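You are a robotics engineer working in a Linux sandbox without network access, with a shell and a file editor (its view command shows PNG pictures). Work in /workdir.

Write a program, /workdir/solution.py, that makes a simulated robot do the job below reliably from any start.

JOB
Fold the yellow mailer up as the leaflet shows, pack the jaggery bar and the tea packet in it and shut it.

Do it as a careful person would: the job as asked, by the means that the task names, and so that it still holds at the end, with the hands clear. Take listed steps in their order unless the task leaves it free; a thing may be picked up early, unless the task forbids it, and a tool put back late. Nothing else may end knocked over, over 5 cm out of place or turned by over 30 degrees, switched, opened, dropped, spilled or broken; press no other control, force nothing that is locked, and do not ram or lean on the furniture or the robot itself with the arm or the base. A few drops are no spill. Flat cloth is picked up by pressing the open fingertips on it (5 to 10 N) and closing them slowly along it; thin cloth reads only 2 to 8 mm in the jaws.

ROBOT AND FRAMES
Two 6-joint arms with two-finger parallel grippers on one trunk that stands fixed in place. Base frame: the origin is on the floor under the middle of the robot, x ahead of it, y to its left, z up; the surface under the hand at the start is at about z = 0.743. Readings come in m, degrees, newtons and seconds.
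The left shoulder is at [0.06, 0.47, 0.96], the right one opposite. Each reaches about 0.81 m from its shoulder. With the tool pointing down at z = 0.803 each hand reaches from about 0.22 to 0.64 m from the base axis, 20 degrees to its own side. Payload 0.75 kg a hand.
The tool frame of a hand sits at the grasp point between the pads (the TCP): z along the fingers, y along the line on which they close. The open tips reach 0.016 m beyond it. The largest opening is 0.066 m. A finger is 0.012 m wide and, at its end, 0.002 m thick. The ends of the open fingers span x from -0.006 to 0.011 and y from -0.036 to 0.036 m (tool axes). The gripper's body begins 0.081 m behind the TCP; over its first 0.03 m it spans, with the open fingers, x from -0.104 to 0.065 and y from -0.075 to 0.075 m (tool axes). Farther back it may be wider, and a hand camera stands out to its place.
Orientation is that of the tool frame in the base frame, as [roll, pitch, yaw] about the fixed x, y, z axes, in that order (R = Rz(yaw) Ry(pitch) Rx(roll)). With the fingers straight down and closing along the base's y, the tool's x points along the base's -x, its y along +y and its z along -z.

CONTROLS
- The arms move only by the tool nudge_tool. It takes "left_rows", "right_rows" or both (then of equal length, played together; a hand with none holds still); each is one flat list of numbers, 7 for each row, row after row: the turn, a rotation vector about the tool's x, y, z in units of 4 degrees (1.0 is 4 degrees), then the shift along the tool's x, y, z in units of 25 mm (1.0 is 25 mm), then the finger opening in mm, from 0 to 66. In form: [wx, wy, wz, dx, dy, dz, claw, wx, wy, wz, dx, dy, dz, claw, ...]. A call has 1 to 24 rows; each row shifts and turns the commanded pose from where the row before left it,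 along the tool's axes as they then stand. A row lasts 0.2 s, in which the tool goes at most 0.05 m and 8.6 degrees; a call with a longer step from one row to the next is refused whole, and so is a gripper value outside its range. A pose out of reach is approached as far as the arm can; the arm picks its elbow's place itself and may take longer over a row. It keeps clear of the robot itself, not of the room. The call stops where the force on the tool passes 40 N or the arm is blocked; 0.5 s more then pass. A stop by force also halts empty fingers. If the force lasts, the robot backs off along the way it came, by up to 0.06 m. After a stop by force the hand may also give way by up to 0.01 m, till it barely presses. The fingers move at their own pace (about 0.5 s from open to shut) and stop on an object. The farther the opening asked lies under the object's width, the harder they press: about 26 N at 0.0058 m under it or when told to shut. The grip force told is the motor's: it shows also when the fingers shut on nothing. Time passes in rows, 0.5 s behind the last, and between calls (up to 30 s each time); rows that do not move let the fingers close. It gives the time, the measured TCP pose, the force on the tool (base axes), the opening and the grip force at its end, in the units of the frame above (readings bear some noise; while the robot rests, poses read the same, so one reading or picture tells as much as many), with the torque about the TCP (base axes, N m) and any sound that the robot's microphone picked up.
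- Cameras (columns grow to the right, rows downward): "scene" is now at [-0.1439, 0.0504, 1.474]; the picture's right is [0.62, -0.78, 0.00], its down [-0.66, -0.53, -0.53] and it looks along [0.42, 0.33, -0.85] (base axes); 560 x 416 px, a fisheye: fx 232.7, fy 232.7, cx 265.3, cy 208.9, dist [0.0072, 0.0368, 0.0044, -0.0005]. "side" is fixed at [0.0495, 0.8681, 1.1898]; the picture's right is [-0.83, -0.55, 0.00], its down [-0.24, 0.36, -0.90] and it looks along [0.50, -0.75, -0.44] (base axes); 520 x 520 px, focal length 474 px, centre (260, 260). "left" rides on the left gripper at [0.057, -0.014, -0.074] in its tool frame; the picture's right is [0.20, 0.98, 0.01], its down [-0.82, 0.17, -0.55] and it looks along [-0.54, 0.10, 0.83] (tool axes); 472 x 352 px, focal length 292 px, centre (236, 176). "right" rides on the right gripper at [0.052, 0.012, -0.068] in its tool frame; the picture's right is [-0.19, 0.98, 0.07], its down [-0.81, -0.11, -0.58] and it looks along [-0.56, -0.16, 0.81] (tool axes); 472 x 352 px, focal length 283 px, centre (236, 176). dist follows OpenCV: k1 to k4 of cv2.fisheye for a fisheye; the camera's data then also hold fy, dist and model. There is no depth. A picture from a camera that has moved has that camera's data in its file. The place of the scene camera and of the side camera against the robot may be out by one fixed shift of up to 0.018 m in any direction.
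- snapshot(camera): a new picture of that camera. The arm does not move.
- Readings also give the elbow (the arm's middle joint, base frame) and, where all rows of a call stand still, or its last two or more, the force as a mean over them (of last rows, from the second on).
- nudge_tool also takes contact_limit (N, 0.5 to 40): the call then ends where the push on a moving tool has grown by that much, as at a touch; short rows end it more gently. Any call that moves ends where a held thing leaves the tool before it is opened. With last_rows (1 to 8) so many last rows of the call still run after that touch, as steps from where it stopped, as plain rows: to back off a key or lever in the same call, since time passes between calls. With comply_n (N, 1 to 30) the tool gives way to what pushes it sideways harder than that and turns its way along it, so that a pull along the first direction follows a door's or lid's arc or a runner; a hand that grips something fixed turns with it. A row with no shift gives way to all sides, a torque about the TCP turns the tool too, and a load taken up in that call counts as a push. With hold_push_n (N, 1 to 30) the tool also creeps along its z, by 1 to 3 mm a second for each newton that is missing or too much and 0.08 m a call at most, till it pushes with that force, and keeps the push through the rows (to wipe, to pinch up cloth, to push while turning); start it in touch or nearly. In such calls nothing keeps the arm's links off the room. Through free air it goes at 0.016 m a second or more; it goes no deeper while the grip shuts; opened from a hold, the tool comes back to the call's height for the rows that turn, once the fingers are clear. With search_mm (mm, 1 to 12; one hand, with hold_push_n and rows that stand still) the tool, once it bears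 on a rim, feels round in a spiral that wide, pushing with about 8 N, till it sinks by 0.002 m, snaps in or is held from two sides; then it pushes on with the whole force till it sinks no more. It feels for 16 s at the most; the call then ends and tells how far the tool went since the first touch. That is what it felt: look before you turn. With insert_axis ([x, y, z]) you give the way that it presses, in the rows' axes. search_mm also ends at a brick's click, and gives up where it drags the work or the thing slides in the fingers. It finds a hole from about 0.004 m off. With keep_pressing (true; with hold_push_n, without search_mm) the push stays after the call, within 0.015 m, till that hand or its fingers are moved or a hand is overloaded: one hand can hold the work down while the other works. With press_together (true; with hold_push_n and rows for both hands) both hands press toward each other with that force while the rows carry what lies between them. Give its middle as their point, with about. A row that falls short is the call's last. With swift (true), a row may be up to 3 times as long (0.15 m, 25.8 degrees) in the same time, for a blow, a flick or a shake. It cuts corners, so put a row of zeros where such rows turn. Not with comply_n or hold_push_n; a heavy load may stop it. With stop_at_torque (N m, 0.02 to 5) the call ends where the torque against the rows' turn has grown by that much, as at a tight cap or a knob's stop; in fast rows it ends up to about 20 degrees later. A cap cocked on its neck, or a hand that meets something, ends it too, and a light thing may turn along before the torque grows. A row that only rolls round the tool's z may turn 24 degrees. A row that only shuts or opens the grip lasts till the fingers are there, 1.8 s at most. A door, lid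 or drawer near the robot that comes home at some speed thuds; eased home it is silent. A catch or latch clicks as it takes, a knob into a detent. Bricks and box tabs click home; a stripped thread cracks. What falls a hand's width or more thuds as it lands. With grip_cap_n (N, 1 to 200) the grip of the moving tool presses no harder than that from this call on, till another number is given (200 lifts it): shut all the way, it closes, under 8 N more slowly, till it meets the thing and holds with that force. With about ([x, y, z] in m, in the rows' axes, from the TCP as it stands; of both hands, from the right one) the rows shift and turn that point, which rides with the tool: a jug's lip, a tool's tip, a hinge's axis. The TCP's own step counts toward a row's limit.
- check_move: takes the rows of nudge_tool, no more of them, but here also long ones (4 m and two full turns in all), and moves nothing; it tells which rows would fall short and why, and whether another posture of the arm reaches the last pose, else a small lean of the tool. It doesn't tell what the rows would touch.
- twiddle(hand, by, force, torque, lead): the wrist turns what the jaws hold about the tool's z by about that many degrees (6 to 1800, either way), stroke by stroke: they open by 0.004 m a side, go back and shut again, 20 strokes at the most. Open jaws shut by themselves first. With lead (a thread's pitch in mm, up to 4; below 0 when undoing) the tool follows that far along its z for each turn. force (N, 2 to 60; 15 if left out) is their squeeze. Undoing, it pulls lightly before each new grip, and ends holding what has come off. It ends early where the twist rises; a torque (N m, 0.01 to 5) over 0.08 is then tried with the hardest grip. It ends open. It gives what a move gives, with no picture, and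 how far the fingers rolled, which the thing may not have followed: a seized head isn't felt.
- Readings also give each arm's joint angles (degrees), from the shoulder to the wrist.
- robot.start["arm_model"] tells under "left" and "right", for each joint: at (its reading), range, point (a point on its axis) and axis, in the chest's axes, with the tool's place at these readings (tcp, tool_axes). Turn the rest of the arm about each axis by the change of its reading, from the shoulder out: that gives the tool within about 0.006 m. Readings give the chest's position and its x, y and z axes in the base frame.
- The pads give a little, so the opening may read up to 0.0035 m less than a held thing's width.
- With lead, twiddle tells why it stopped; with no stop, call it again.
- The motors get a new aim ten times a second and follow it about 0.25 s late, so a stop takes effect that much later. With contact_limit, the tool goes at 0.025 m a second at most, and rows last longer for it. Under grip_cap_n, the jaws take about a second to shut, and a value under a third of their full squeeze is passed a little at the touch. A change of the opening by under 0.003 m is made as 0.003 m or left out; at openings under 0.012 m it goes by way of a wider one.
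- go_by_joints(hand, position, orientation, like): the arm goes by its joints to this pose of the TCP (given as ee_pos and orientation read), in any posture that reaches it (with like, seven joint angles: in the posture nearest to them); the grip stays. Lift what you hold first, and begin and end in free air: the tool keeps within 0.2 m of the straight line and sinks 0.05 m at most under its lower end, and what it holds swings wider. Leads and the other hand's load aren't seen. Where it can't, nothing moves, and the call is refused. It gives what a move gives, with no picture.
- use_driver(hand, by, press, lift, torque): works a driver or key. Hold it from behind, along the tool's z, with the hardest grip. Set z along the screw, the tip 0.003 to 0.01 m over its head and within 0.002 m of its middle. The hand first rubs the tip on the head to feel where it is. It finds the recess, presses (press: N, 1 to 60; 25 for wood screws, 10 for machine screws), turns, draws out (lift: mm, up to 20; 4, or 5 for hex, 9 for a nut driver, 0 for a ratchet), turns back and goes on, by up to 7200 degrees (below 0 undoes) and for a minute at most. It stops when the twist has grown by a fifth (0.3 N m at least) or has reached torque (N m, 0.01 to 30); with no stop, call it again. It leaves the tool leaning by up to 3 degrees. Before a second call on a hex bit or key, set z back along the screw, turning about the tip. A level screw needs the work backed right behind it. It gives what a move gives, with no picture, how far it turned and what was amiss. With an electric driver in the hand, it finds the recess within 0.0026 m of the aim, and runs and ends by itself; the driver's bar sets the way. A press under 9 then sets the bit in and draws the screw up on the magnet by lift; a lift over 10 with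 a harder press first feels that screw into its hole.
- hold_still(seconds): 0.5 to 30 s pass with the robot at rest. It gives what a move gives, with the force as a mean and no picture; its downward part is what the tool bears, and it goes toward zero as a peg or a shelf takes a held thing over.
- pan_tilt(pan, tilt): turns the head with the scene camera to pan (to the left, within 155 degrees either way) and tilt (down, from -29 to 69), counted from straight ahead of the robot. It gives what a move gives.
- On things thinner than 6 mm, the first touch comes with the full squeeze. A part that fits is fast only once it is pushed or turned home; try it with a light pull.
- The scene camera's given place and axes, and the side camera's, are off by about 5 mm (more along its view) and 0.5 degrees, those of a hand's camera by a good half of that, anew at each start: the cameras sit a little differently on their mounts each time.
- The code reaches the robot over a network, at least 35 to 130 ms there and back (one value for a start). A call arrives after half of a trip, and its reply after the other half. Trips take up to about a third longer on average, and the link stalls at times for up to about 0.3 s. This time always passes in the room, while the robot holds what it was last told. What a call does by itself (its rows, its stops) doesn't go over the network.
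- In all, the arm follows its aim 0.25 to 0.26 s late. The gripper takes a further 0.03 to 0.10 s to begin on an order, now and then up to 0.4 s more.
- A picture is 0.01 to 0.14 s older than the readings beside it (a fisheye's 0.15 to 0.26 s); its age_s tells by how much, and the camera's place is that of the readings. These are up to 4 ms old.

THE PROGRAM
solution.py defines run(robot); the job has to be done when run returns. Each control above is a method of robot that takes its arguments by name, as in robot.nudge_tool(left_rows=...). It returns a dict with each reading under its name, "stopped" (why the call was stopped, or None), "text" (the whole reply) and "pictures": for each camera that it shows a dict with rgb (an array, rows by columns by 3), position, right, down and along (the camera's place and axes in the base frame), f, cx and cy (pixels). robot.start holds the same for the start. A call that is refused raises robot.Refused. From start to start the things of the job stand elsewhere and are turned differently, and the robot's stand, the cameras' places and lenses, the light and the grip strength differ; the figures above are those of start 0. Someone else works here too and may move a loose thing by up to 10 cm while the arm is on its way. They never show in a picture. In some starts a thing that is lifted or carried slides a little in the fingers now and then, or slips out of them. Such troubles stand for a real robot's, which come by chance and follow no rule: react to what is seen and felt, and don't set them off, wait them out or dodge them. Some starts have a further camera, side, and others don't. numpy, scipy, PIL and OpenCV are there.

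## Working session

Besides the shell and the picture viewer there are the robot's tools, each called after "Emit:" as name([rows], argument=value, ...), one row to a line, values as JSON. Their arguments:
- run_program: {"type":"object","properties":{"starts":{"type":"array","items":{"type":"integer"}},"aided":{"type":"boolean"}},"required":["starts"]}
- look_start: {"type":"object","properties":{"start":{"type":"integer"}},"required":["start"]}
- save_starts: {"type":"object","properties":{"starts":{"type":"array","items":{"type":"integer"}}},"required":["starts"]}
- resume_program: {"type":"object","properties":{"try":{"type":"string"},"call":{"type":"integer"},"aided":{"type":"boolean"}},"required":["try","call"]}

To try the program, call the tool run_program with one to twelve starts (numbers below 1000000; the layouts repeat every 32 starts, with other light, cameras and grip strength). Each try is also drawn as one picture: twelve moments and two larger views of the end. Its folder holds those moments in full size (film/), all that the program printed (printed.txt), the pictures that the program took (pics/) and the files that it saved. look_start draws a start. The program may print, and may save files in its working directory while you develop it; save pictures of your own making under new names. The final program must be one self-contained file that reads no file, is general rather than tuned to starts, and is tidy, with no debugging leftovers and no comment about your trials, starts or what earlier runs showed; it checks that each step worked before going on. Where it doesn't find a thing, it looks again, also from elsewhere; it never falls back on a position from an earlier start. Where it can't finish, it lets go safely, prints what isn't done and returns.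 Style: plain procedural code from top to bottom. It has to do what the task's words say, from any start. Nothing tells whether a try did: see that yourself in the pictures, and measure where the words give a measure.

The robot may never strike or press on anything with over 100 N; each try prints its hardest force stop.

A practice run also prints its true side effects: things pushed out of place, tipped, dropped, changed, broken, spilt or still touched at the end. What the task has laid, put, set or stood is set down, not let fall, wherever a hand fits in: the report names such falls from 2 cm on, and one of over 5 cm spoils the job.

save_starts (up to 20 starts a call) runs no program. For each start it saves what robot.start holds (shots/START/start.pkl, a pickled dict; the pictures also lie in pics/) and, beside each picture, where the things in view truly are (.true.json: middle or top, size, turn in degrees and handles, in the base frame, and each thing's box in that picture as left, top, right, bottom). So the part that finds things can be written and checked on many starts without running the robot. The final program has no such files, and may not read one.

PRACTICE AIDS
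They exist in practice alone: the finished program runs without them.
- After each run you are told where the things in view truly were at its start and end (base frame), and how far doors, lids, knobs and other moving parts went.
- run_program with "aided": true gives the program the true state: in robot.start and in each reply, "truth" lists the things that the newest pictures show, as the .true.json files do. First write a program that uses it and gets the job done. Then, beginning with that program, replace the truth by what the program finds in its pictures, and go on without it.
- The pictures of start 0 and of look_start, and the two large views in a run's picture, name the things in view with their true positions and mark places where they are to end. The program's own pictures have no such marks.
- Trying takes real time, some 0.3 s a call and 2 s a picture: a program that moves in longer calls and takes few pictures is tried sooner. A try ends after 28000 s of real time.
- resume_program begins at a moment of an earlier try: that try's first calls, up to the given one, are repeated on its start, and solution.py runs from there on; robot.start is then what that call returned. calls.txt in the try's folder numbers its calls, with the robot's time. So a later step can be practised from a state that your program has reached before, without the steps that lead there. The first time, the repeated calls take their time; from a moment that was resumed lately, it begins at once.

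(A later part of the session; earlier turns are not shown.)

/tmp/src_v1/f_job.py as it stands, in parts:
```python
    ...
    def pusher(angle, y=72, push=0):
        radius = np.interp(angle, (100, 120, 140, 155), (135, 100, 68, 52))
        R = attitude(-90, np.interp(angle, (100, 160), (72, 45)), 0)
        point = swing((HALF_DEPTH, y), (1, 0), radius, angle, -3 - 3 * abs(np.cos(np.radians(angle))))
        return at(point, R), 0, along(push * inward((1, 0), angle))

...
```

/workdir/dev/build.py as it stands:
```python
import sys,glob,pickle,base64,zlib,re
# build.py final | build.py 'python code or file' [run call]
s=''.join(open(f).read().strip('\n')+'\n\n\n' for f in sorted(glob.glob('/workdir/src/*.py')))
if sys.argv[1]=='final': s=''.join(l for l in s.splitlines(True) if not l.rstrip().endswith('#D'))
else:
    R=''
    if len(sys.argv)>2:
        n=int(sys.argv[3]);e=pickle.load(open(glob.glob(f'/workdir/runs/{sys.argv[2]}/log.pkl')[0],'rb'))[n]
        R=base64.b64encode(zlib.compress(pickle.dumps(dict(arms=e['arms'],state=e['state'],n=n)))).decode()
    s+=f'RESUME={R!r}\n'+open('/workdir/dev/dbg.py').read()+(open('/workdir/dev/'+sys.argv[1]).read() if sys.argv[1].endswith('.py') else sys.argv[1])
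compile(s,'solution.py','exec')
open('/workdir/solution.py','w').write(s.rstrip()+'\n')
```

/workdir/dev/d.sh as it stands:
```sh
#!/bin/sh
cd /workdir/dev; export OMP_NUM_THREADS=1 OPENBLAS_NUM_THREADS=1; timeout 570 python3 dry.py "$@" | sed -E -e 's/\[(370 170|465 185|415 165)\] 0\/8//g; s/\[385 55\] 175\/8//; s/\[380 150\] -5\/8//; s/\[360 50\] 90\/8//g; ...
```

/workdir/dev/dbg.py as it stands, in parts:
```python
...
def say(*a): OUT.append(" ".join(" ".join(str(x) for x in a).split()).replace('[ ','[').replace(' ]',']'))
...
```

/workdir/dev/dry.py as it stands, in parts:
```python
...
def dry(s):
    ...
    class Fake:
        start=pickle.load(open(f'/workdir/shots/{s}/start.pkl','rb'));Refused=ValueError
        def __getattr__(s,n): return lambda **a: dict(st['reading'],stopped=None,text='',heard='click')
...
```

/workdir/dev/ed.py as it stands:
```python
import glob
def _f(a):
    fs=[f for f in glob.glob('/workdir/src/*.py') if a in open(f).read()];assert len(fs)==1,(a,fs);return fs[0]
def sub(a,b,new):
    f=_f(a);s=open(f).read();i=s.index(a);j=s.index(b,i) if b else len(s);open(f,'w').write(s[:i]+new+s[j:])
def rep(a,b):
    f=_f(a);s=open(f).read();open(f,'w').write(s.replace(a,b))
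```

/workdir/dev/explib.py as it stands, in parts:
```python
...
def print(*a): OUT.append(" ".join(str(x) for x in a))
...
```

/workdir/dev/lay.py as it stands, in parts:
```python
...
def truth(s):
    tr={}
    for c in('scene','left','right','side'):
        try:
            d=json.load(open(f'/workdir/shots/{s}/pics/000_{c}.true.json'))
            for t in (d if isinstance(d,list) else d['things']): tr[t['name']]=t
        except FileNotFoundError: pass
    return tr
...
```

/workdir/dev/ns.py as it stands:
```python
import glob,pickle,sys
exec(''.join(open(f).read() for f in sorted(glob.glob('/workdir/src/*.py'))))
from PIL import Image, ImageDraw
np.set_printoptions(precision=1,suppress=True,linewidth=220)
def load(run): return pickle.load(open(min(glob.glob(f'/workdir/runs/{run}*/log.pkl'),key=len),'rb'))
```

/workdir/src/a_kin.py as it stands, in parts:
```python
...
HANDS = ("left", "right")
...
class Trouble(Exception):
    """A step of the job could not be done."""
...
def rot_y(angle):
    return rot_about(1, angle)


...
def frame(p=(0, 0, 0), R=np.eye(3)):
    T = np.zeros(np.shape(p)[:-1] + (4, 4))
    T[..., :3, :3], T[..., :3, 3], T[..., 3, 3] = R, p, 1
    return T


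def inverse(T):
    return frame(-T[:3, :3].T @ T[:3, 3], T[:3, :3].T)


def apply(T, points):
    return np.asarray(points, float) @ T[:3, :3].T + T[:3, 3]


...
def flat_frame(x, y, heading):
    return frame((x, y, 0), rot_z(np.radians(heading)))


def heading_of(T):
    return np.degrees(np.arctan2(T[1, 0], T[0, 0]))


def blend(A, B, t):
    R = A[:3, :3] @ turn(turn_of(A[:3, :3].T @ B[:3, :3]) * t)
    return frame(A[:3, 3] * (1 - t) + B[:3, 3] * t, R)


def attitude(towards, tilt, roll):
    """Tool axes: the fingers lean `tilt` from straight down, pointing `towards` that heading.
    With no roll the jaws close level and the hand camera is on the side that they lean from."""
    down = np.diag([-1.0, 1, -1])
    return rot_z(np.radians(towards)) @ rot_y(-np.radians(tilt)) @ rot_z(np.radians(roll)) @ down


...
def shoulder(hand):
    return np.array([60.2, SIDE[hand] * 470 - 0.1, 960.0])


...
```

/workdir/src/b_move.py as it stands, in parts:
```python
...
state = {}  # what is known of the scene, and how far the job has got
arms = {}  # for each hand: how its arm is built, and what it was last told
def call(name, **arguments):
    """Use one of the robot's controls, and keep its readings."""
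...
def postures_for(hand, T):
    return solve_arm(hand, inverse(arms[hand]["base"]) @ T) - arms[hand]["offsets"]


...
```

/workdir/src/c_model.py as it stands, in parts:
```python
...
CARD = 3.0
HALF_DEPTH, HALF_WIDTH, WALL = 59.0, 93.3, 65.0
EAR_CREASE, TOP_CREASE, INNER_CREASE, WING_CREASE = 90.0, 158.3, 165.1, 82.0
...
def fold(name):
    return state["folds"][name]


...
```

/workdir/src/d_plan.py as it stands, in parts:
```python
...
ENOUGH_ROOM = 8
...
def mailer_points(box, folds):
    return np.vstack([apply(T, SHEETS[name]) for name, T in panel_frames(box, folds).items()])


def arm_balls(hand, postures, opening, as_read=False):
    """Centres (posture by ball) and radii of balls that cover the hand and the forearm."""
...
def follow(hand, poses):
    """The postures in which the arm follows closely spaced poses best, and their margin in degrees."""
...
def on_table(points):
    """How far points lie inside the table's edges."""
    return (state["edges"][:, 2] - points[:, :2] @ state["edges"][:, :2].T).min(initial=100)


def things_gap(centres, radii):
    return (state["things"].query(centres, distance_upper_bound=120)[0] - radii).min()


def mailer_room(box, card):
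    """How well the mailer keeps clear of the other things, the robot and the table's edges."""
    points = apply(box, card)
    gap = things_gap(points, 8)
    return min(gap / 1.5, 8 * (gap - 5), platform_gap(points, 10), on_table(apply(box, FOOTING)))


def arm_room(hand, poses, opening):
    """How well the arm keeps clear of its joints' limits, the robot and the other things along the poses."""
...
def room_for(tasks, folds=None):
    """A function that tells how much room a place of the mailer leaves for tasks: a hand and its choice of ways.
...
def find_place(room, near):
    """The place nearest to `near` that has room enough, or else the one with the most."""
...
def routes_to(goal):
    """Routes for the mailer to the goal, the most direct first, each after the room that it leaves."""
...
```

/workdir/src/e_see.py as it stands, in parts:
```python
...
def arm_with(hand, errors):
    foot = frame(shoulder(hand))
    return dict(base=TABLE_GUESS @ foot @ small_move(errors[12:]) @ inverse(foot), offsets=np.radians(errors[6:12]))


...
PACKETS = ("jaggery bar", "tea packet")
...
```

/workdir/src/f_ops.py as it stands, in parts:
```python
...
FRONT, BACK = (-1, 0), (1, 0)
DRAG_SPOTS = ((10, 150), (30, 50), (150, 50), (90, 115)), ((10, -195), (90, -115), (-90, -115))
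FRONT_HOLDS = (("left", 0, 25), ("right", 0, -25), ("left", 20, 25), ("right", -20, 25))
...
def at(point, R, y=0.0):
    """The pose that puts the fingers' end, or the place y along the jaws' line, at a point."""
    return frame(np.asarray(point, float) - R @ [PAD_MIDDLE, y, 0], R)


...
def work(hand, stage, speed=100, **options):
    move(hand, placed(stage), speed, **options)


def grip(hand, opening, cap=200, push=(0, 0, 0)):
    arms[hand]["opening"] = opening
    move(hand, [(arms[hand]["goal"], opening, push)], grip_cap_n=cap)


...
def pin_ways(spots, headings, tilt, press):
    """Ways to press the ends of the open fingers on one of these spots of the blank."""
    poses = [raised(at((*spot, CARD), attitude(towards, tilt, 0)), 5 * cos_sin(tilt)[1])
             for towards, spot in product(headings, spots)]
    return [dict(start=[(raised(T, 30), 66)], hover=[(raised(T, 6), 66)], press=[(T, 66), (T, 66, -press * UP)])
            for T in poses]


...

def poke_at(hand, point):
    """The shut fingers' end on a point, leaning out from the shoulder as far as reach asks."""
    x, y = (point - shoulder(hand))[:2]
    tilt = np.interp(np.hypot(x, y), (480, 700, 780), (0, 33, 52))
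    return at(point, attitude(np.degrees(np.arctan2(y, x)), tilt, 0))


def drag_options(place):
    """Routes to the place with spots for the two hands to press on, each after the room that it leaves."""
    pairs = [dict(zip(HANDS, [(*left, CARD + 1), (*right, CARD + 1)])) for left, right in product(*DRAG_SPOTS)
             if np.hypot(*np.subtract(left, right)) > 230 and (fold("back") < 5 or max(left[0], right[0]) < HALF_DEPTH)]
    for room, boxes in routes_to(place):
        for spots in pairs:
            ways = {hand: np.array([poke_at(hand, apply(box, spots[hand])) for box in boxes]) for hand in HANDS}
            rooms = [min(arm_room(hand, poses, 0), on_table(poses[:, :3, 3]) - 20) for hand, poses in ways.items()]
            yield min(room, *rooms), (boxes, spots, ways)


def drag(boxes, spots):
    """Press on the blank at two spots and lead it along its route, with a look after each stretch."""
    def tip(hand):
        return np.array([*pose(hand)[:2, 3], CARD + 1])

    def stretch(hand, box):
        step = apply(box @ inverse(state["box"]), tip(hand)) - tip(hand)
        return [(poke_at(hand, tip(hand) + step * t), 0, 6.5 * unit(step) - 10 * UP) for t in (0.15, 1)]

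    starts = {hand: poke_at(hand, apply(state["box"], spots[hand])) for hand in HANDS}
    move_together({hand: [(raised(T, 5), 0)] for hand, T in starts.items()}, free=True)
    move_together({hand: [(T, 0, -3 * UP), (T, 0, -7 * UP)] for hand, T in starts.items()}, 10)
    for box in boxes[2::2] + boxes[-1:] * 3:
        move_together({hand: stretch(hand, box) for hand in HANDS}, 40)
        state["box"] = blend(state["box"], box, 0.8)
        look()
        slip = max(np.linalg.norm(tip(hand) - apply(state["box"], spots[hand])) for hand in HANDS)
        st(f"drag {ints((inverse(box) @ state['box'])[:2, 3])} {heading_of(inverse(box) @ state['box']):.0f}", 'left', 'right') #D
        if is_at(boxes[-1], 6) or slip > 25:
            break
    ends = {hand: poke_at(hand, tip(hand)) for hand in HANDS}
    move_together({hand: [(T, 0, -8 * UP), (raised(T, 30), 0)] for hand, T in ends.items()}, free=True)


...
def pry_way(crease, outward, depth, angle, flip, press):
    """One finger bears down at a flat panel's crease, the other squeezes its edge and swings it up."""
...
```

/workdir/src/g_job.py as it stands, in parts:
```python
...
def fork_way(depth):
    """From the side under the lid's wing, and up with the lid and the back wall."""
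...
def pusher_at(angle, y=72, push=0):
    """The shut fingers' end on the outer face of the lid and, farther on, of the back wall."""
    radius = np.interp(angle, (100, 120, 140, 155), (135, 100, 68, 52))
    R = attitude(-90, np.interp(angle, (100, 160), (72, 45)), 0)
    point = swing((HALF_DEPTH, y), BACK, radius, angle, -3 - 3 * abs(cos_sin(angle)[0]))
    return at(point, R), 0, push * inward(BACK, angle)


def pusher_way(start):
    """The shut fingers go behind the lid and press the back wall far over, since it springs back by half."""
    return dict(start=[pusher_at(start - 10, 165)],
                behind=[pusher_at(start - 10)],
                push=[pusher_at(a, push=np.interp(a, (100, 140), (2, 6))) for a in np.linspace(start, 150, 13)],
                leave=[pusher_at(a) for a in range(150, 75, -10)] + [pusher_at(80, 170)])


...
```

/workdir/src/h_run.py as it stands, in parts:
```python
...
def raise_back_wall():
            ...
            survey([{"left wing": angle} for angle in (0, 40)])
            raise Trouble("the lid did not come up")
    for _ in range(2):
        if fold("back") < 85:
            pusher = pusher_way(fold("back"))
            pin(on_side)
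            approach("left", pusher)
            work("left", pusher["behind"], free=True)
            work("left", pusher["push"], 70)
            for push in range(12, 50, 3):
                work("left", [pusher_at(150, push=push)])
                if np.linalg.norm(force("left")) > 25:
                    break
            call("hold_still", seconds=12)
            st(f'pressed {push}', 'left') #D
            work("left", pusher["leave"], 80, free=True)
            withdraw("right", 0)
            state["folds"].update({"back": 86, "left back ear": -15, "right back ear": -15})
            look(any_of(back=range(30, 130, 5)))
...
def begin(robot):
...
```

```bash
cd /workdir/dev; export OMP_NUM_THREADS=1 OPENBLAS_NUM_THREADS=1; python3 - <<'EOF'
from ns import *
import os
M={}
for r in sorted(glob.glob('/workdir/runs/06[2-8]*')+glob.glob('/workdir/runs/070*')):
    L=load(os.path.basename(r));e=next((e for e in L if e and e['state']['step']==1),None)
    if e: M[int(r.split('start')[1])]={k:e['state'][k] for k in('box','things','edges','packets','tray','errors') if k in e['state']}
pickle.dump(M,open('allmaps.pkl','wb'));print(len(M),sorted({k%32 for k in M}))
EOF
cat > dragt.py <<'EOF'
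from ns import *
import types,ns,time,multiprocessing as mp
ns.say=lambda *a:None
M=pickle.load(open('allmaps.pkl','rb'))
def setup(s):
    begin(types.SimpleNamespace(start=pickle.load(open(f'/workdir/shots/{s%32}/start.pkl','rb'))));state.update(M[s])
    for h in HANDS: arms[h].update(arm_with(h,state['errors'][h]))
def place_for(s):
    setup(s)
    wing, fork = pry_way((182, WING_CREASE), (0, 1), 56.7, 25, -1, 17), fork_way(106)
    on_floor, on_side = pin_ways([(-15, -60)], (80, 62, 45), 50, 27), pin_ways([(0, -180)], (80, 62, 45), 45, 27)
    room=room_for([("right", *on_floor), ("right", *on_side), ("left", wing), ("left", fork), ("left", pusher_way(30))])
    p=find_place(room,(370,170,0));return p,room(p)
def one(s):
    p,r=place_for(s);t=time.time();best=None
    for o in drag_options(p):
        if best is None or o[0]>best[0]: best=o
        if o[0]>=8: break
    boxes,spots,ways=best[1];card=mailer_points(np.eye(4),state['folds'])[::5]
    I=lambda T:(*np.round(T[:2,3]).astype(int).tolist(),round(heading_of(T)))
    if min(r,best[0])<6: return f"{s}({s%32}) {I(state['box'])}->{I(boxes[-1])} room {r:.0f} drag {best[0]:.0f} card {[round(mailer_room(b,card)) for b in boxes[::3]]} "+' '.join(f"{h[0]}{spots[h][:2]} arm{arm_room(h,w,0):.0f} jm{follow(h,w)[1]:.0f} tb{on_table(w[:,:3,3])-20:.0f}" for h,w in ways.items())+f' {time.time()-t:.0f}s'
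if __name__=='__main__':
    for r in mp.Pool(2).imap(one,sorted(M,key=lambda s:s%32)):
        if r: print(r,flush=True)
EOF
timeout 550 python3 dragt.py
```

```text
45 [0, 1, 4, 5, 6, 7, 8, 9, 10, 11, 12, 13, 14, 15, 16, 17, 18, 19, 20, 21, 22, 23, 24, 25, 26, 27, 28, 29, 30, 31]
10(10) (299, 201, -13)->(385, 185, 21) room 8 drag -4 card [-10, 8, 4, 6, 13] l(10, 150) arm32 jm20 tb80 r(10, -195) arm-4 jm13 tb28 2s
138(10) (299, 202, -13)->(385, 185, 21) room 8 drag -4 card [-10, 8, 5, 7, 13] l(10, 150) arm32 jm20 tb80 r(10, -195) arm-4 jm13 tb37 2s
202(10) (299, 200, -13)->(385, 185, 21) room 8 drag -3 card [-10, 10, 5, 6, 14] l(10, 150) arm32 jm20 tb80 r(10, -195) arm-3 jm13 tb34 2s
834826(10) (299, 202, -13)->(385, 185, 21) room 8 drag -4 card [-10, 6, 4, -8, 10] l(10, 150) arm32 jm20 tb80 r(10, -195) arm-4 jm13 tb34 3s
216(24) (450, 141, 47)->(370, 170, 7) room 8 drag 2 card [46, 47, 24, 25, 32] l(10, 150) arm35 jm21 tb34 r(-90, -115) arm22 jm15 tb2 2s
28(28) (322, 164, 54)->(340, 170, 7) room 8 drag 2 card [-10, -10, -8, 10, 14] l(30, 50) arm38 jm23 tb53 r(10, -195) arm10 jm9 tb39 2s
158(30) (320, 164, -19)->(355, 200, 7) room 8 drag 4 card [-4, 10, 22, 24, 29] l(10, 150) arm37 jm22 tb80 r(10, -195) arm4 jm20 tb32 3s
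190(30) (319, 165, -19)->(355, 200, 7) room 8 drag 5 card [-5, 9, 22, 24, 28] l(10, 150) arm37 jm22 tb80 r(10, -195) arm5 jm20 tb32 2s
```

```bash
cd /workdir/dev; export OMP_NUM_THREADS=1 OPENBLAS_NUM_THREADS=1; python3 - <<'EOF'
from ed import *
sub('def poke_at(hand, point):','def drag_options(','''def poke_at(hand, point):
    """The shut fingers' end on a point, leaning out from the shoulder as far as reach asks,
    and with the hand tipped away from the robot's platform where that is near."""
    x, y = (point - shoulder(hand))[:2]
    tilt, away = np.interp(np.hypot(x, y), (480, 700, 780), (0, 33, 52)), np.interp(point[0], (220, 300), (20, 0))
    return at(point, rot_y(np.radians(away)) @ attitude(np.degrees(np.arctan2(y, x)), tilt, 0))


''')
rep('''for a in np.linspace(start, 150, 13)],
''','''for a in np.linspace(start, 134, 11)],
                land=[pusher_at(150, push=6)],
''')
rep('''            work("left", pusher["push"], 70)
''','''            work("left", pusher["push"], 70)
            work("left", pusher["land"], 15)
''')
EOF
timeout 400 python3 dragt.py; cat lay.py; python3 - <<'EOF'
from lay import *
for s in range(32):
    t=truth(s);print(s,*[f"{n[:7]} {int(t[n]['centre'][0]*1000)} {int(t[n]['centre'][1]*1000)} {t[n].get('yaw','')}|" for n in t if not n.startswith('yellow mailer ') and n not in PACKETS and 'centre' in t[n]])
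EOF
```

```text
216(24) (450, 141, 47)->(370, 170, 7) room 8 drag 2 card [46, 47, 24, 25, 32] l(10, 150) arm35 jm21 tb34 r(-90, -115) arm22 jm15 tb2 2s
28(28) (322, 164, 54)->(340, 170, 7) room 8 drag 2 card [-10, -10, -8, 10, 14] l(30, 50) arm38 jm23 tb53 r(10, -195) arm10 jm9 tb39 1s
from ns import *
import json
def truth(s):
    tr={}
    for c in('scene','left','right','side'):
        try:
            d=json.load(open(f'/workdir/shots/{s}/pics/000_{c}.true.json'))
            for t in (d if isinstance(d,list) else d['things']): tr[t['name']]=t
        except FileNotFoundError: pass
    return tr
if __name__=='__main__':
  P=rim_points(np.eye(4),{})[0][::4]
  for s in range(32):
    tr=truth(s);m=tr['yellow mailer'];n=tr.get('napkin');a,b=[np.array(tr[k]['centre']) for k in('tea packet','jaggery bar')];t=tr.get('parcel tray',dict(centre=(a+b)/2,size=[.127,.191],yaw=90+np.degrees(np.arctan2(*(a-b)[1::-1]))))
    T=flat_frame(t['centre'][0]*1000,t['centre'][1]*1000,t['yaw']);hs=np.array(t['size'][:2])*500
    o=[]
    for x,h in((340,0),(400,0),(400,-15),(400,20)):
        for y in range(400,-10,-10):
            Q=apply(inverse(T)@flat_frame(x,y,h),P)[:,:2]
            if np.linalg.norm(np.maximum(np.abs(Q)-hs,0),axis=1).min()<15: break
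        o.append(y+10)
    print(s,(np.array(m['centre'][:2])*1000).astype(int),int(m['yaw']+90),'tray',T[:2,3].astype(int),int(t['yaw']),o,n and (np.array(n['centre'][:2])*1000).astype(int))
def obstacles(s):
    tr=truth(s);a,b=[np.array(tr[k]['centre']) for k in('tea packet','jaggery bar')]
    tr.setdefault('parcel tray',dict(centre=(a+b)/2,size=[.127,.191,.012],yaw=90+np.degrees(np.arctan2(*(a-b)[1::-1]))))
    P=[np.array([(675+z*.3,y,z) for y in range(-200,500,12) for z in range(0,300,12)])]
    for k in('parcel tray','tea packet','jaggery bar'):
        t=tr[k];h=np.array(t['size'])*500
        P.append(apply(flat_frame(t['centre'][0]*1000,t['centre'][1]*1000,t['yaw']),np.mgrid[-h[0]:h[0]:14j,-h[1]:h[1]:14j,2:2*h[2]+3:2j].reshape(3,-1).T))
    return np.vstack(P)
0 yellow  395 279 -81.0|
1 yellow  332 -7 -81.0| parcel  389 -334 -100.0|
2 yellow  277 146 -73.0| parcel  366 -238 -175.0| napkin 510 -440 |
3 yellow  333 62 -95.0| parcel  355 -272 71.0|
4 yellow  384 119 -57.0| parcel  405 -219 -77.0|
5 yellow  358 86 -58.0|
6 yellow  334 124 -73.0| parcel  411 -199 -59.0|
7 yellow  369 219 -48.0| parcel  310 -227 -12.0|
8 yellow  330 269 -104.0| parcel  422 -81 128.0|
9 yellow  402 292 -96.0|
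10 yellow  293 203 -103.0| parcel  344 -155 -11.0|
11 yellow  337 105 -109.0|
12 yellow  370 143 -87.0| parcel  440 -239 -95.0|
13 yellow  283 37 -95.0| parcel  335 -323 30.0| napkin 472 -560 |
14 yellow  312 184 -99.0| parcel  367 -233 -28.0|
15 yellow  371 241 -92.0| parcel  454 -250 135.0|
16 yellow  286 27 -62.0| parcel  350 -348 -24.0|
17 yellow  356 93 -79.0| parcel  403 -309 168.0|
18 yellow  366 247 -89.0|
19 yellow  310 192 -58.0|
20 yellow  344 24 -95.0| parcel  395 -356 179.0|
21 yellow  335 229 -90.0|
22 yellow  326 49 -82.0|
23 yellow  321 220 -70.0|
24 yellow  450 142 -43.0| parcel  439 -218 144.0|
25 yellow  357 295 -82.0|
26 yellow  382 149 -75.0|
27 yellow  336 82 -88.0| parcel  507 -273 -77.0|
28 yellow  326 162 -36.0|
29 yellow  282 -10 -48.0|
30 yellow  314 167 -109.0| parcel  423 -187 20.0|
31 yellow  294 151 -104.0| parcel  353 -197 -151.0|
```

```bash
cd /workdir/dev; export OMP_NUM_THREADS=1 OPENBLAS_NUM_THREADS=1; cat > synth.py <<'EOF'
# synthetic layouts (keys >= 1000 in maps.pkl): real maps shifted and turned, with the blank placed anew
from ns import *
A=pickle.load(open('allmaps.pkl','rb'));M=pickle.load(open('maps.pkl','rb'));rng=np.random.default_rng(0)
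by={}
for k,m in A.items():
    if all(p is not None for p in m['packets'].values()): by[k%32]=m
card=mailer_points(np.eye(4),{})[::3]
def front(edges): return min(x for x in range(100,400,2) if (edges[:,2]-edges[:,:2]@[x,100]).min()>0)
print('front edges',sorted(front(m['edges']) for m in by.values()))
print('trays',sorted((int(c[1]),int(c[0])) for c in (np.mean(list(m['packets'].values()),0) for m in by.values())))
n=1000
while n<1120:
    k=rng.choice(list(by));m=by[k];c=frame((350,0,0));a=rng.uniform(-6,6)
    G=c@flat_frame(rng.uniform(-30,30),rng.uniform(-70,70),a)@inverse(c)
    o=m['edges'][:,:2]@G[:2,:2].T;edges=np.c_[o,m['edges'][:,2]+o@G[:2,3]]
    mv=lambda p:np.array([*apply(G,(*p[:2],0))[:2],p[2]+a,*p[3:]])
    packets={name:mv(p) for name,p in m['packets'].items()};t=np.mean(list(packets.values()),0)
    b=G@m['box'];box=flat_frame(*(b[:2,3]+rng.uniform(-35,35,2)),rng.uniform(-22,56));things=cKDTree(apply(G,m['things'].data))
    if not(-380<t[1]<-35 and 295<t[0]<560 and 270<box[0,3]<460 and -30<box[1,3]<320 and 175<front(edges)<box[0,3]-45) or things.query(apply(box,card))[0].min()<8: continue
    M[n]=dict(box=box,edges=edges,packets=packets,things=things);n+=1
pickle.dump(M,open('maps.pkl','wb'))
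EOF
python3 synth.py; sed -i "s#shots/{s}/start.pkl#shots/{s%32}/start.pkl#" dry.py; (python3 dry.py $(seq 1000 1119) > /tmp/synth.txt 2>/dev/null; echo done >> /tmp/synth.txt) & sleep 560; wc -l /tmp/synth.txt
```

```text
front edges [196, 202, 204, 204, 204, 204, 206, 208, 210, 210, 210, 210, 212, 214, 214, 214, 214, 216, 216, 216, 216, 230, 234, 236, 246, 248, 248, 258, 276, 278]
trays [(-338, 356), (-337, 394), (-332, 383), (-329, 410), (-328, 338), (-313, 326), (-313, 394), (-280, 501), (-252, 526), (-248, 422), (-248, 448), (-239, 309), (-237, 450), (-221, 365), (-216, 436), (-214, 478), (-213, 402), (-201, 363), (-199, 352), (-194, 421), (-189, 399), (-179, 433), (-174, 417), (-170, 352), (-163, 448), (-155, 346), (-122, 527), (-81, 422), (-69, 457), (-57, 510)]
111 /tmp/synth.txt
```

```bash
sleep 60; cd /workdir; tail -1 /tmp/synth.txt; grep -c '!!' /tmp/synth.txt; python3 - <<'EOF'
import re
t=open('/tmp/synth.txt').read().replace('\n    ',' >> ')
for l in t.split('\n'):
    neg=re.findall(r'/-\d+|tight -\d+|grasp \d+ -\d+',l)
    if '!!' in l or neg or '>>' in l or 'no clear' in l or 'wrong' in l:
        l=re.sub(r'\[[-\d ]+\] -?\d+/[0-8]\b ?','',l);l=re.sub(r'grasp \d+ \d+ |tight \d+ |lid 90 None|t\d+ cpu\d+','',l);print(l[:260])
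EOF
```

```text
done
2
1009: |1 tight -31 !! Trouble("a pose is out of the right arm's reach")raise_back_wall:1627 make_room:1346 slide_to:1227 
1012: |1 tight -23 |2 |3 |4 |5 |6 |7  
1013: |1 tight -5 |2 |3 |4 |5 |6 |7  
1021: |1 tight -23 |2 |3 |4 |5 |6 |7  
1045: |1 |2 |3 |4 |5 |6 |7   >> roll_side:1732 ljump -27
1065: |1 |2 |3 |4 |5 |6 |7   >> raise_front_wall:1691 ljump -27; raise_front_wall:1692 ljump -27
1066: |1 tight -1 |2 |3 |4 |5 |6 |7  
1087: |1 tight -32 !! Trouble("a pose is out of the right arm's reach")raise_back_wall:1627 make_room:1346 slide_to:1227 
1096: |1 |2 no clear path left [0, 1, 0] |3 |4 |5 |6 |7   >> raise_front_wall:1691 ljump -26; raise_front_wall:1692 ljump -26
1108: |1 tight -10 |2 no clear path left [0, 11, 0] |3 |4 |5 |6 |7   >> raise_front_wall:1691 ljump -28; raise_front_wall:1692 ljump -28
1109: |1 |2 |3 |4 |5 |6 |7   >> roll_side:1732 ljump -27
1119: |1 [300 235] 2/-3 |2 [455 290] -12/-2 no clear path left [0, 12, 0] |3 |4 |5 |6 |7   >> cut_short:42 plat 17; raise_front_wall:1681 plat 17; raise_front_wall:1691 ljump -30; raise_front_wall:1692 ljump -30
```

```bash
cd /workdir/dev; export OMP_NUM_THREADS=1 OPENBLAS_NUM_THREADS=1; cat > dragt2.py <<'EOF'
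import dragt
from dragt import *
dragt.M.update({k:v for k,v in pickle.load(open('maps.pkl','rb')).items() if k>=1000})
if __name__=='__main__':
    for r in mp.Pool(2).imap(one,[int(a) for a in sys.argv[1:]]):
        if r: print(r,flush=True)
EOF
python3 dragt2.py 1009 1012 1013 1021 1066 1087 1108 1119
```

```text
1009(17) (418, 281, 50)->(355, 230, 14) room 8 drag -31 card [35, 31, 35, 31, 29] l(10, 150) arm25 jm16 tb21 r(-90, -115) arm-31 jm-1 tb-2 2s
1012(20) (429, 223, 50)->(370, 170, 0) room 8 drag -23 card [46, 48, 27, 25, 9] l(10, 150) arm28 jm18 tb12 r(-90, -115) arm4 jm6 tb-23 2s
1013(21) (400, 266, 54)->(325, 215, 7) room 8 drag -5 card [11, 6, 20, 17, 12] l(10, 150) arm25 jm16 tb-2 r(-90, -115) arm-5 jm2 tb-5 2s
1021(29) (436, 149, 47)->(370, 170, 0) room 8 drag -23 card [60, 49, 31, 40, 48] l(10, 150) arm36 jm22 tb35 r(-90, -115) arm23 jm15 tb-23 2s
1066(10) (315, 211, 2)->(340, 215, 7) room 8 drag -1 card [14, 14, 18, 16, 12] l(10, 150) arm28 jm18 tb80 r(90, -115) arm-1 jm3 tb80 2s
1087(31) (405, 290, 53)->(370, 170, 0) room 8 drag -32 card [18, 25, 48, 35, 15] l(10, 150) arm25 jm17 tb59 r(-90, -115) arm-32 jm-2 tb30 4s
1108(20) (398, 288, 47)->(320, 230, 7) room 4 drag -10 card [22, 15, 12, 7, 6] l(10, 150) arm24 jm16 tb52 r(-90, -115) arm-7 jm1 tb-10 3s
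1119(31) (285, 293, 30)->(300, 235, 2) room -3 drag 3 card [-10, -10, -10, -10, -1] l(10, 150) arm6 jm16 tb43 r(10, -195) arm3 jm6 tb80 3s
```

```bash
cd /workdir/dev; export OMP_NUM_THREADS=1 OPENBLAS_NUM_THREADS=1; python3 - <<'EOF'
from dragt2 import *
for s in (1009,1012,1021,1087,1066):
    p,r=place_for(s);boxes=next(routes_to(p))[1];print(s)
    for spot in ((10,-195),(-30,-195),(90,-115),(-90,-115),(-30,-130),(0,-60)):
        w=np.array([poke_at('right',apply(b,(*spot,4))) for b in boxes]);o=[]
        for T in w[::3]:
            q,m=follow('right',T[None]);c,rr=arm_balls('right',q,0);o.append(f'j{m:.0f}/th{min(things_gap(c,rr),99):.0f}/tb{on_table(T[None,:3,3]):.0f}')
        print('  ',spot,*o)
for d in range(600,821,20):
    T=poke_at('right',np.array([60+d*.6,-470+d*.8,4]));print(d,np.degrees(postures_for('right',T)[0])[[1,2,4]],end=' ')
EOF
```

```text
1009
   (10, -195) j-34/th99/tb100 j-23/th99/tb100 j0/th47/tb100 j10/th54/tb100 j15/th60/tb100
   (-30, -195) j-23/th99/tb100 j-5/th42/tb100 j7/th53/tb100 j15/th64/tb100 j18/th70/tb92
   (90, -115) j-58/th99/tb100 j-49/th99/tb100 j-35/th99/tb100 j-22/th99/tb100 j-4/th80/tb100
   (-90, -115) j-1/th88/tb100 j4/th97/tb100 j10/th99/tb94 j14/th99/tb47 j16/th99/tb18
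   (-30, -130) j-23/th99/tb100 j-8/th84/tb100 j2/th93/tb100 j9/th99/tb100 j13/th99/tb80
   (0, -60) j-35/th99/tb100 j-27/th99/tb100 j-21/th99/tb100 j-4/th99/tb100 j1/th99/tb96
1012
   (10, -195) j-23/th99/tb100 j-3/th29/tb100 j11/th32/tb100 j19/th36/tb100 j23/th59/tb99
   (-30, -195) j-5/th29/tb100 j4/th28/tb100 j15/th29/tb100 j22/th63/tb100 j25/th85/tb58
   (90, -115) j-46/th99/tb100 j-35/th99/tb100 j-21/th99/tb100 j3/th49/tb100 j10/th58/tb100
   (-90, -115) j7/th65/tb100 j12/th79/tb100 j17/th99/tb84 j19/th99/tb28 j20/th99/tb-3
   (-30, -130) j-5/th58/tb100 j2/th59/tb100 j11/th79/tb100 j17/th92/tb90 j20/th99/tb57
   (0, -60) j-22/th99/tb100 j-8/th99/tb100 j1/th99/tb100 j7/th99/tb100 j10/th99/tb87
1021
   (10, -195) j-1/th67/tb100 j5/th61/tb100 j15/th65/tb100 j21/th84/tb100 j23/th99/tb94
   (-30, -195) j7/th52/tb100 j12/th53/tb100 j19/th70/tb100 j23/th99/tb95 j25/th99/tb54
   (90, -115) j-29/th99/tb100 j-23/th99/tb100 j-3/th99/tb100 j6/th99/tb100 j10/th99/tb100
   (-90, -115) j15/th89/tb100 j18/th99/tb100 j20/th99/tb81 j21/th99/tb28 j20/th99/tb-3
   (-30, -130) j7/th84/tb100 j11/th93/tb100 j16/th99/tb100 j19/th99/tb89 j20/th99/tb56
   (0, -60) j0/th99/tb100 j2/th99/tb100 j6/th99/tb100 j9/th99/tb100 j10/th99/tb89
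1087
   (10, -195) j-35/th99/tb100 j-21/th99/tb100 j7/th68/tb100 j18/th60/tb100 j23/th49/tb100
   (-30, -195) j-24/th99/tb100 j-2/th91/tb100 j13/th63/tb100 j21/th72/tb100 j25/th68/tb100
   (90, -115) j-59/th99/tb100 j-45/th99/tb100 j-25/th99/tb100 j1/th93/tb100 j10/th68/tb100
   (-90, -115) j-2/th99/tb100 j6/th99/tb100 j14/th99/tb100 j18/th99/tb77 j20/th99/tb50
   (-30, -130) j-25/th99/tb100 j-5/th99/tb100 j8/th99/tb100 j16/th99/tb100 j20/th99/tb100
   (0, -60) j-35/th99/tb100 j-24/th99/tb100 j-4/th99/tb100 j4/th99/tb100 j10/th99/tb100
1066
   (10, -195) j22/th89/tb13 j21/th82/tb21 j21/th73/tb31 j20/th65/tb41 j19/th59/tb49
   (-30, -195) j23/th99/tb-17 j23/th99/tb-10 j23/th99/tb-1 j22/th91/tb9 j22/th87/tb16
   (90, -115) j9/th69/tb100 j8/th68/tb100 j6/th68/tb100 j5/th63/tb100 j3/th59/tb100
   (-90, -115) j14/th99/tb-25 j14/th99/tb-17 j15/th99/tb-7 j15/th99/tb2 j16/th99/tb10
   (-30, -130) j17/th99/tb25 j18/th99/tb31 j17/th99/tb39 j17/th99/tb47 j16/th99/tb53
   (0, -60) j8/th99/tb73 j7/th99/tb80 j7/th99/tb88 j6/th99/tb96 j5/th99/tb100
600 [52.3 66.7 43. ] 620 [54.6 62.7 41.7] 640 [57.2 58.4 40.5] 660 [60.1 53.4 39.5] 680 [63.4 47.7 38.9] 700 [67.4 40.6 39. ] 720 [70.7 35.9 35.7] 740 [75.4 28.5 33.6] 760 [84.7 -0.4 36.2] 780 [85.9 -3.2 30.3] 800 [85.6 -8.9 30.5] 820 [ 85.4 -14.6  30.7] 
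```

```bash
cd /workdir/dev; export OMP_NUM_THREADS=1 OPENBLAS_NUM_THREADS=1; python3 - <<'EOF'
from ed import *
rep('(480, 700, 780), (0, 33, 52)','(480, 660, 715), (0, 27, 48)')
rep('((10, -195), (90, -115), (-90, -115))','((10, -195), (90, -115), (-90, -115), (-25, -130))')
sub('def drag_options(place):','def drag(','''def drag_options(place):
    """Routes to the place with spots for the two hands to press on, each after the room that it leaves.
    Where no spots serve for the whole route, half of it will do for now."""
    pairs = [dict(zip(HANDS, [(*left, CARD + 1), (*right, CARD + 1)])) for left, right in product(*DRAG_SPOTS)
             if np.hypot(*np.subtract(left, right)) > 230 and (fold("back") < 5 or max(left[0], right[0]) < HALF_DEPTH)]
    for goal, loss in ((place, 0), (blend(state["box"], place, 0.5), ENOUGH_ROOM)):
        for room, boxes in routes_to(goal):
            for spots in pairs:
                ways = {hand: np.array([poke_at(hand, apply(box, spots[hand])) for box in boxes]) for hand in HANDS}
                rooms = [min(arm_room(hand, poses, 0), on_table(poses[:, :3, 3]) - 20) for hand, poses in ways.items()]
                yield min(room, *rooms, ENOUGH_ROOM) - loss, (boxes, spots, ways)


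''')
EOF
python3 dragt2.py 1009 1012 1013 1021 1066 1087 1108 1119; python3 dragt.py; cd ..; dev/d.sh 1009 1012 1013 1021 1066 1087 1108 1119 2>/dev/null | cut -c1-200
```

```text
1009(17) (418, 281, 50)->(355, 230, 14) room 8 drag -2 card [35, 31, 35, 31, 29] l(10, 150) arm25 jm16 tb21 r(-90, -115) arm1 jm4 tb-2 6s
1012(20) (429, 223, 50)->(399, 196, 25) room 8 drag 0 card [46, 46, 32, 12, -24] l(10, 150) arm30 jm19 tb14 r(-90, -115) arm11 jm10 tb64 5s
1013(21) (400, 266, 54)->(363, 241, 30) room 8 drag -1 card [11, 8, 16, 27, 20] l(150, 50) arm41 jm24 tb80 r(-90, -115) arm7 jm7 tb80 5s
1087(31) (405, 290, 53)->(370, 170, 0) room 8 drag -1 card [18, 25, 48, 35, 15] l(10, 150) arm25 jm17 tb59 r(-90, -115) arm-1 jm3 tb30 5s
1108(20) (398, 288, 47)->(359, 259, 27) room 4 drag -3 card [22, 19, 11, 13, 12] l(10, 150) arm24 jm16 tb56 r(-90, -115) arm5 jm7 tb77 6s
1119(31) (285, 293, 30)->(300, 235, 2) room -3 drag 4 card [-10, -5, 11, 11, -1] l(10, 150) arm6 jm15 tb43 r(10, -195) arm4 jm6 tb80 5s
1009: |1 [355 230] 14/8 tight -2 tight 7 |2 [465 240] -7/8 |3 [385 195] -7/8 |4 [385 75] 177/8 |5 |6 grasp 10 6 grasp 0 7 |7 lid 90 None t682 cpu42
1012: |1 tight 0 |2 [465 215] 0/8 |3 [400 180] -7/8 |4 |5 |6 grasp 0 7 grasp 0 7 |7 lid 90 None t698 cpu17
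1013: |1 [325 215] 7/8 tight -1 |2 [465 245] -9/8 |3 [355 200] -7/8 |4 [395 100] 180/8 |5 |6 [360 65] 90/8 grasp 10 6 grasp 10 6 |7 [360 65] 90/8 lid 90 None t698 cpu74
1021: |1 |2 |3 |4 |5 |6 grasp 0 7 grasp 0 7 |7 lid 90 None t678 cpu14
1066: |1 [340 215] 7/8 |2 [455 270] -7/2 tight 7 |3 [370 165] -7/8 |4 [385 105] 177/7 |5 |6 [360 95] 104/8 grasp 17 6 grasp 10 6 |7 [360 95] 104/8 lid 90 None t690 cpu30
1087: |1 tight -1 |2 |3 |4 |5 |6 grasp 0 7 grasp 0 7 |7 lid 90 None t694 cpu14
1108: |1 [320 230] 7/4 tight -3 tight 7 |2 [465 275] -12/2 tight 2 no clear path left [0, 11, 0] tight 6 |3 [360 240] -5/6 |4 [375 125] 175/5 |5 |6 [360 95] 104/8 grasp 17 6 grasp 10 6 |7 [360 95] 104
 raise_front_wall:1693 ljump -28; raise_front_wall:1694 ljump -28
1119: |1 [300 235] 2/-3 tight 4 tight 8 |2 [455 290] -12/-2 tight 3 no clear path left [0, 12, 0] tight 2 |3 [350 245] -9/3 |4 [355 145] 170/1 |5 [365 165] -5/8 |6 [345 105] 111/8 grasp 16 6 grasp 10 
 cut_short:42 plat 17; raise_front_wall:1683 plat 17; raise_front_wall:1693 ljump -30; raise_front_wall:1694 ljump -30
```

```bash
cd /workdir/dev; export OMP_NUM_THREADS=1 OPENBLAS_NUM_THREADS=1; python3 - <<'EOF'
from ed import *
sub('''    for goal, loss in ((place, 0)''','def drag(','''    for count, loss in ((13, 0), (7, ENOUGH_ROOM)):
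        for room, route in routes_to(place):
            boxes = route[:count]
            for spots in pairs:
                ways = {hand: np.array([poke_at(hand, apply(box, spots[hand])) for box in boxes]) for hand in HANDS}
                rooms = [min(arm_room(hand, poses, 0), on_table(poses[:, :3, 3]) - 20) for hand, poses in ways.items()]
                yield min(room, *rooms, ENOUGH_ROOM) - loss, (boxes, spots, ways)


''')
EOF
python3 dragt2.py 1009 1012 1013 1021 1066 1087 1108 1119; cd ..; dev/d.sh 1009 1012 1013 1087 2>/dev/null | cut -c1-200
```

```text
1009(17) (418, 281, 50)->(355, 230, 14) room 8 drag -2 card [35, 31, 35, 31, 29] l(10, 150) arm25 jm16 tb21 r(-90, -115) arm1 jm4 tb-2 6s
1012(20) (429, 223, 50)->(399, 236, 25) room 8 drag 0 card [46, 48, 27] l(10, 150) arm28 jm18 tb12 r(-90, -115) arm11 jm9 tb63 6s
1013(21) (400, 266, 54)->(403, 241, 30) room 8 drag -1 card [11, 46, 31] l(150, 50) arm37 jm23 tb80 r(-90, -115) arm7 jm7 tb80 5s
1087(31) (405, 290, 53)->(370, 170, 0) room 8 drag -1 card [18, 25, 48, 35, 15] l(10, 150) arm25 jm17 tb59 r(-90, -115) arm-1 jm3 tb30 5s
1108(20) (398, 288, 47)->(359, 259, 27) room 4 drag -3 card [22, 15, 12] l(10, 150) arm24 jm16 tb52 r(-90, -115) arm5 jm7 tb77 4s
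1119(31) (285, 293, 30)->(300, 235, 2) room -3 drag 4 card [-10, -5, 11, 11, -1] l(10, 150) arm6 jm15 tb43 r(10, -195) arm4 jm6 tb80 6s
1009: |1 [355 230] 14/8 tight -2 tight 7 |2 [465 240] -7/8 |3 [385 195] -7/8 |4 [385 75] 177/8 |5 |6 grasp 10 6 grasp 0 7 |7 lid 90 None t682 cpu44
1012: |1 tight 0 |2 [465 215] 0/8 |3 [400 180] -7/8 |4 |5 |6 grasp 0 7 grasp 0 7 |7 lid 90 None t696 cpu9
1013: |1 [325 215] 7/8 tight -1 tight 6 |2 [465 245] -9/8 |3 [355 200] -7/8 |4 [395 100] 180/8 |5 |6 [360 65] 90/8 grasp 10 6 grasp 10 6 |7 [360 65] 90/8 lid 90 None t697 cpu70
1087: |1 tight -1 |2 |3 |4 |5 |6 grasp 0 7 grasp 0 7 |7 lid 90 None t694 cpu9
```

```bash
cd /workdir/dev; cat > inject.py <<'EOF'

MAXFAIL=6
COUNT={}
def nth(k): COUNT[k]=COUNT.get(k,0)+1;return COUNT[k]
def variant(): return int(round(LOG[0]['left_ee_pos'][1]*10000))%3
_pry,_hold_wall,_seek,_approach,_settle=pry,hold_wall,seek_packet,approach,settle
def pry(way,cap):
    if nth('pry')==(1,2,1)[variant()]: state['box']=state['box']@flat_frame(*((50,-60,8),(-40,70,-10),(0,95,0))[variant()]);say('INJECT box belief',variant())
    _pry(way,cap)
def slip(hand,opening,cap):
    say('INJECT slip',hand);grip(hand,opening);call('hold_still',seconds=1)
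    if hand=='right': grip(hand,0,cap)
    raise Trouble('the held thing left the tool')
def hold_wall(hand,way):
    if len(way['lead'])>12 and nth('carry') in ((2,4),(1,5),(3,6))[variant()]:
        _hold_wall(hand,dict(way,lead=way['lead'][:-7]));slip(hand,14,200)
    _hold_wall(hand,way)
def seek_packet(name):
    p=_seek(name)
    if nth('seek')==1: p=p+((30,30,0,0,0),(0,25,0,0,0),(-60,20,10,0,0))[variant()];say('INJECT packet belief')
    return p
def approach(hand,way):
    n=nth('stow') if 'over' in way else 0
    if n==1: slip('right',66,6)
    _approach(hand,way)
    if n==3:
        if variant(): work('right',[(blend(way['over'][0][0],way['over'][1][0],variant()/2),0)])
        slip('right',66,6)
EOF
cd ..; python3 dev/build.py inject.py; python3 - <<'EOF'
import pickle
for s in (10,30,24,28,7,13): print(s,int(round(pickle.load(open(f'/workdir/shots/{s}/start.pkl','rb'))['left_ee_pos'][1]*10000))%3)
EOF
```

```text
10 1
30 1
24 0
28 1
7 2
13 2
```

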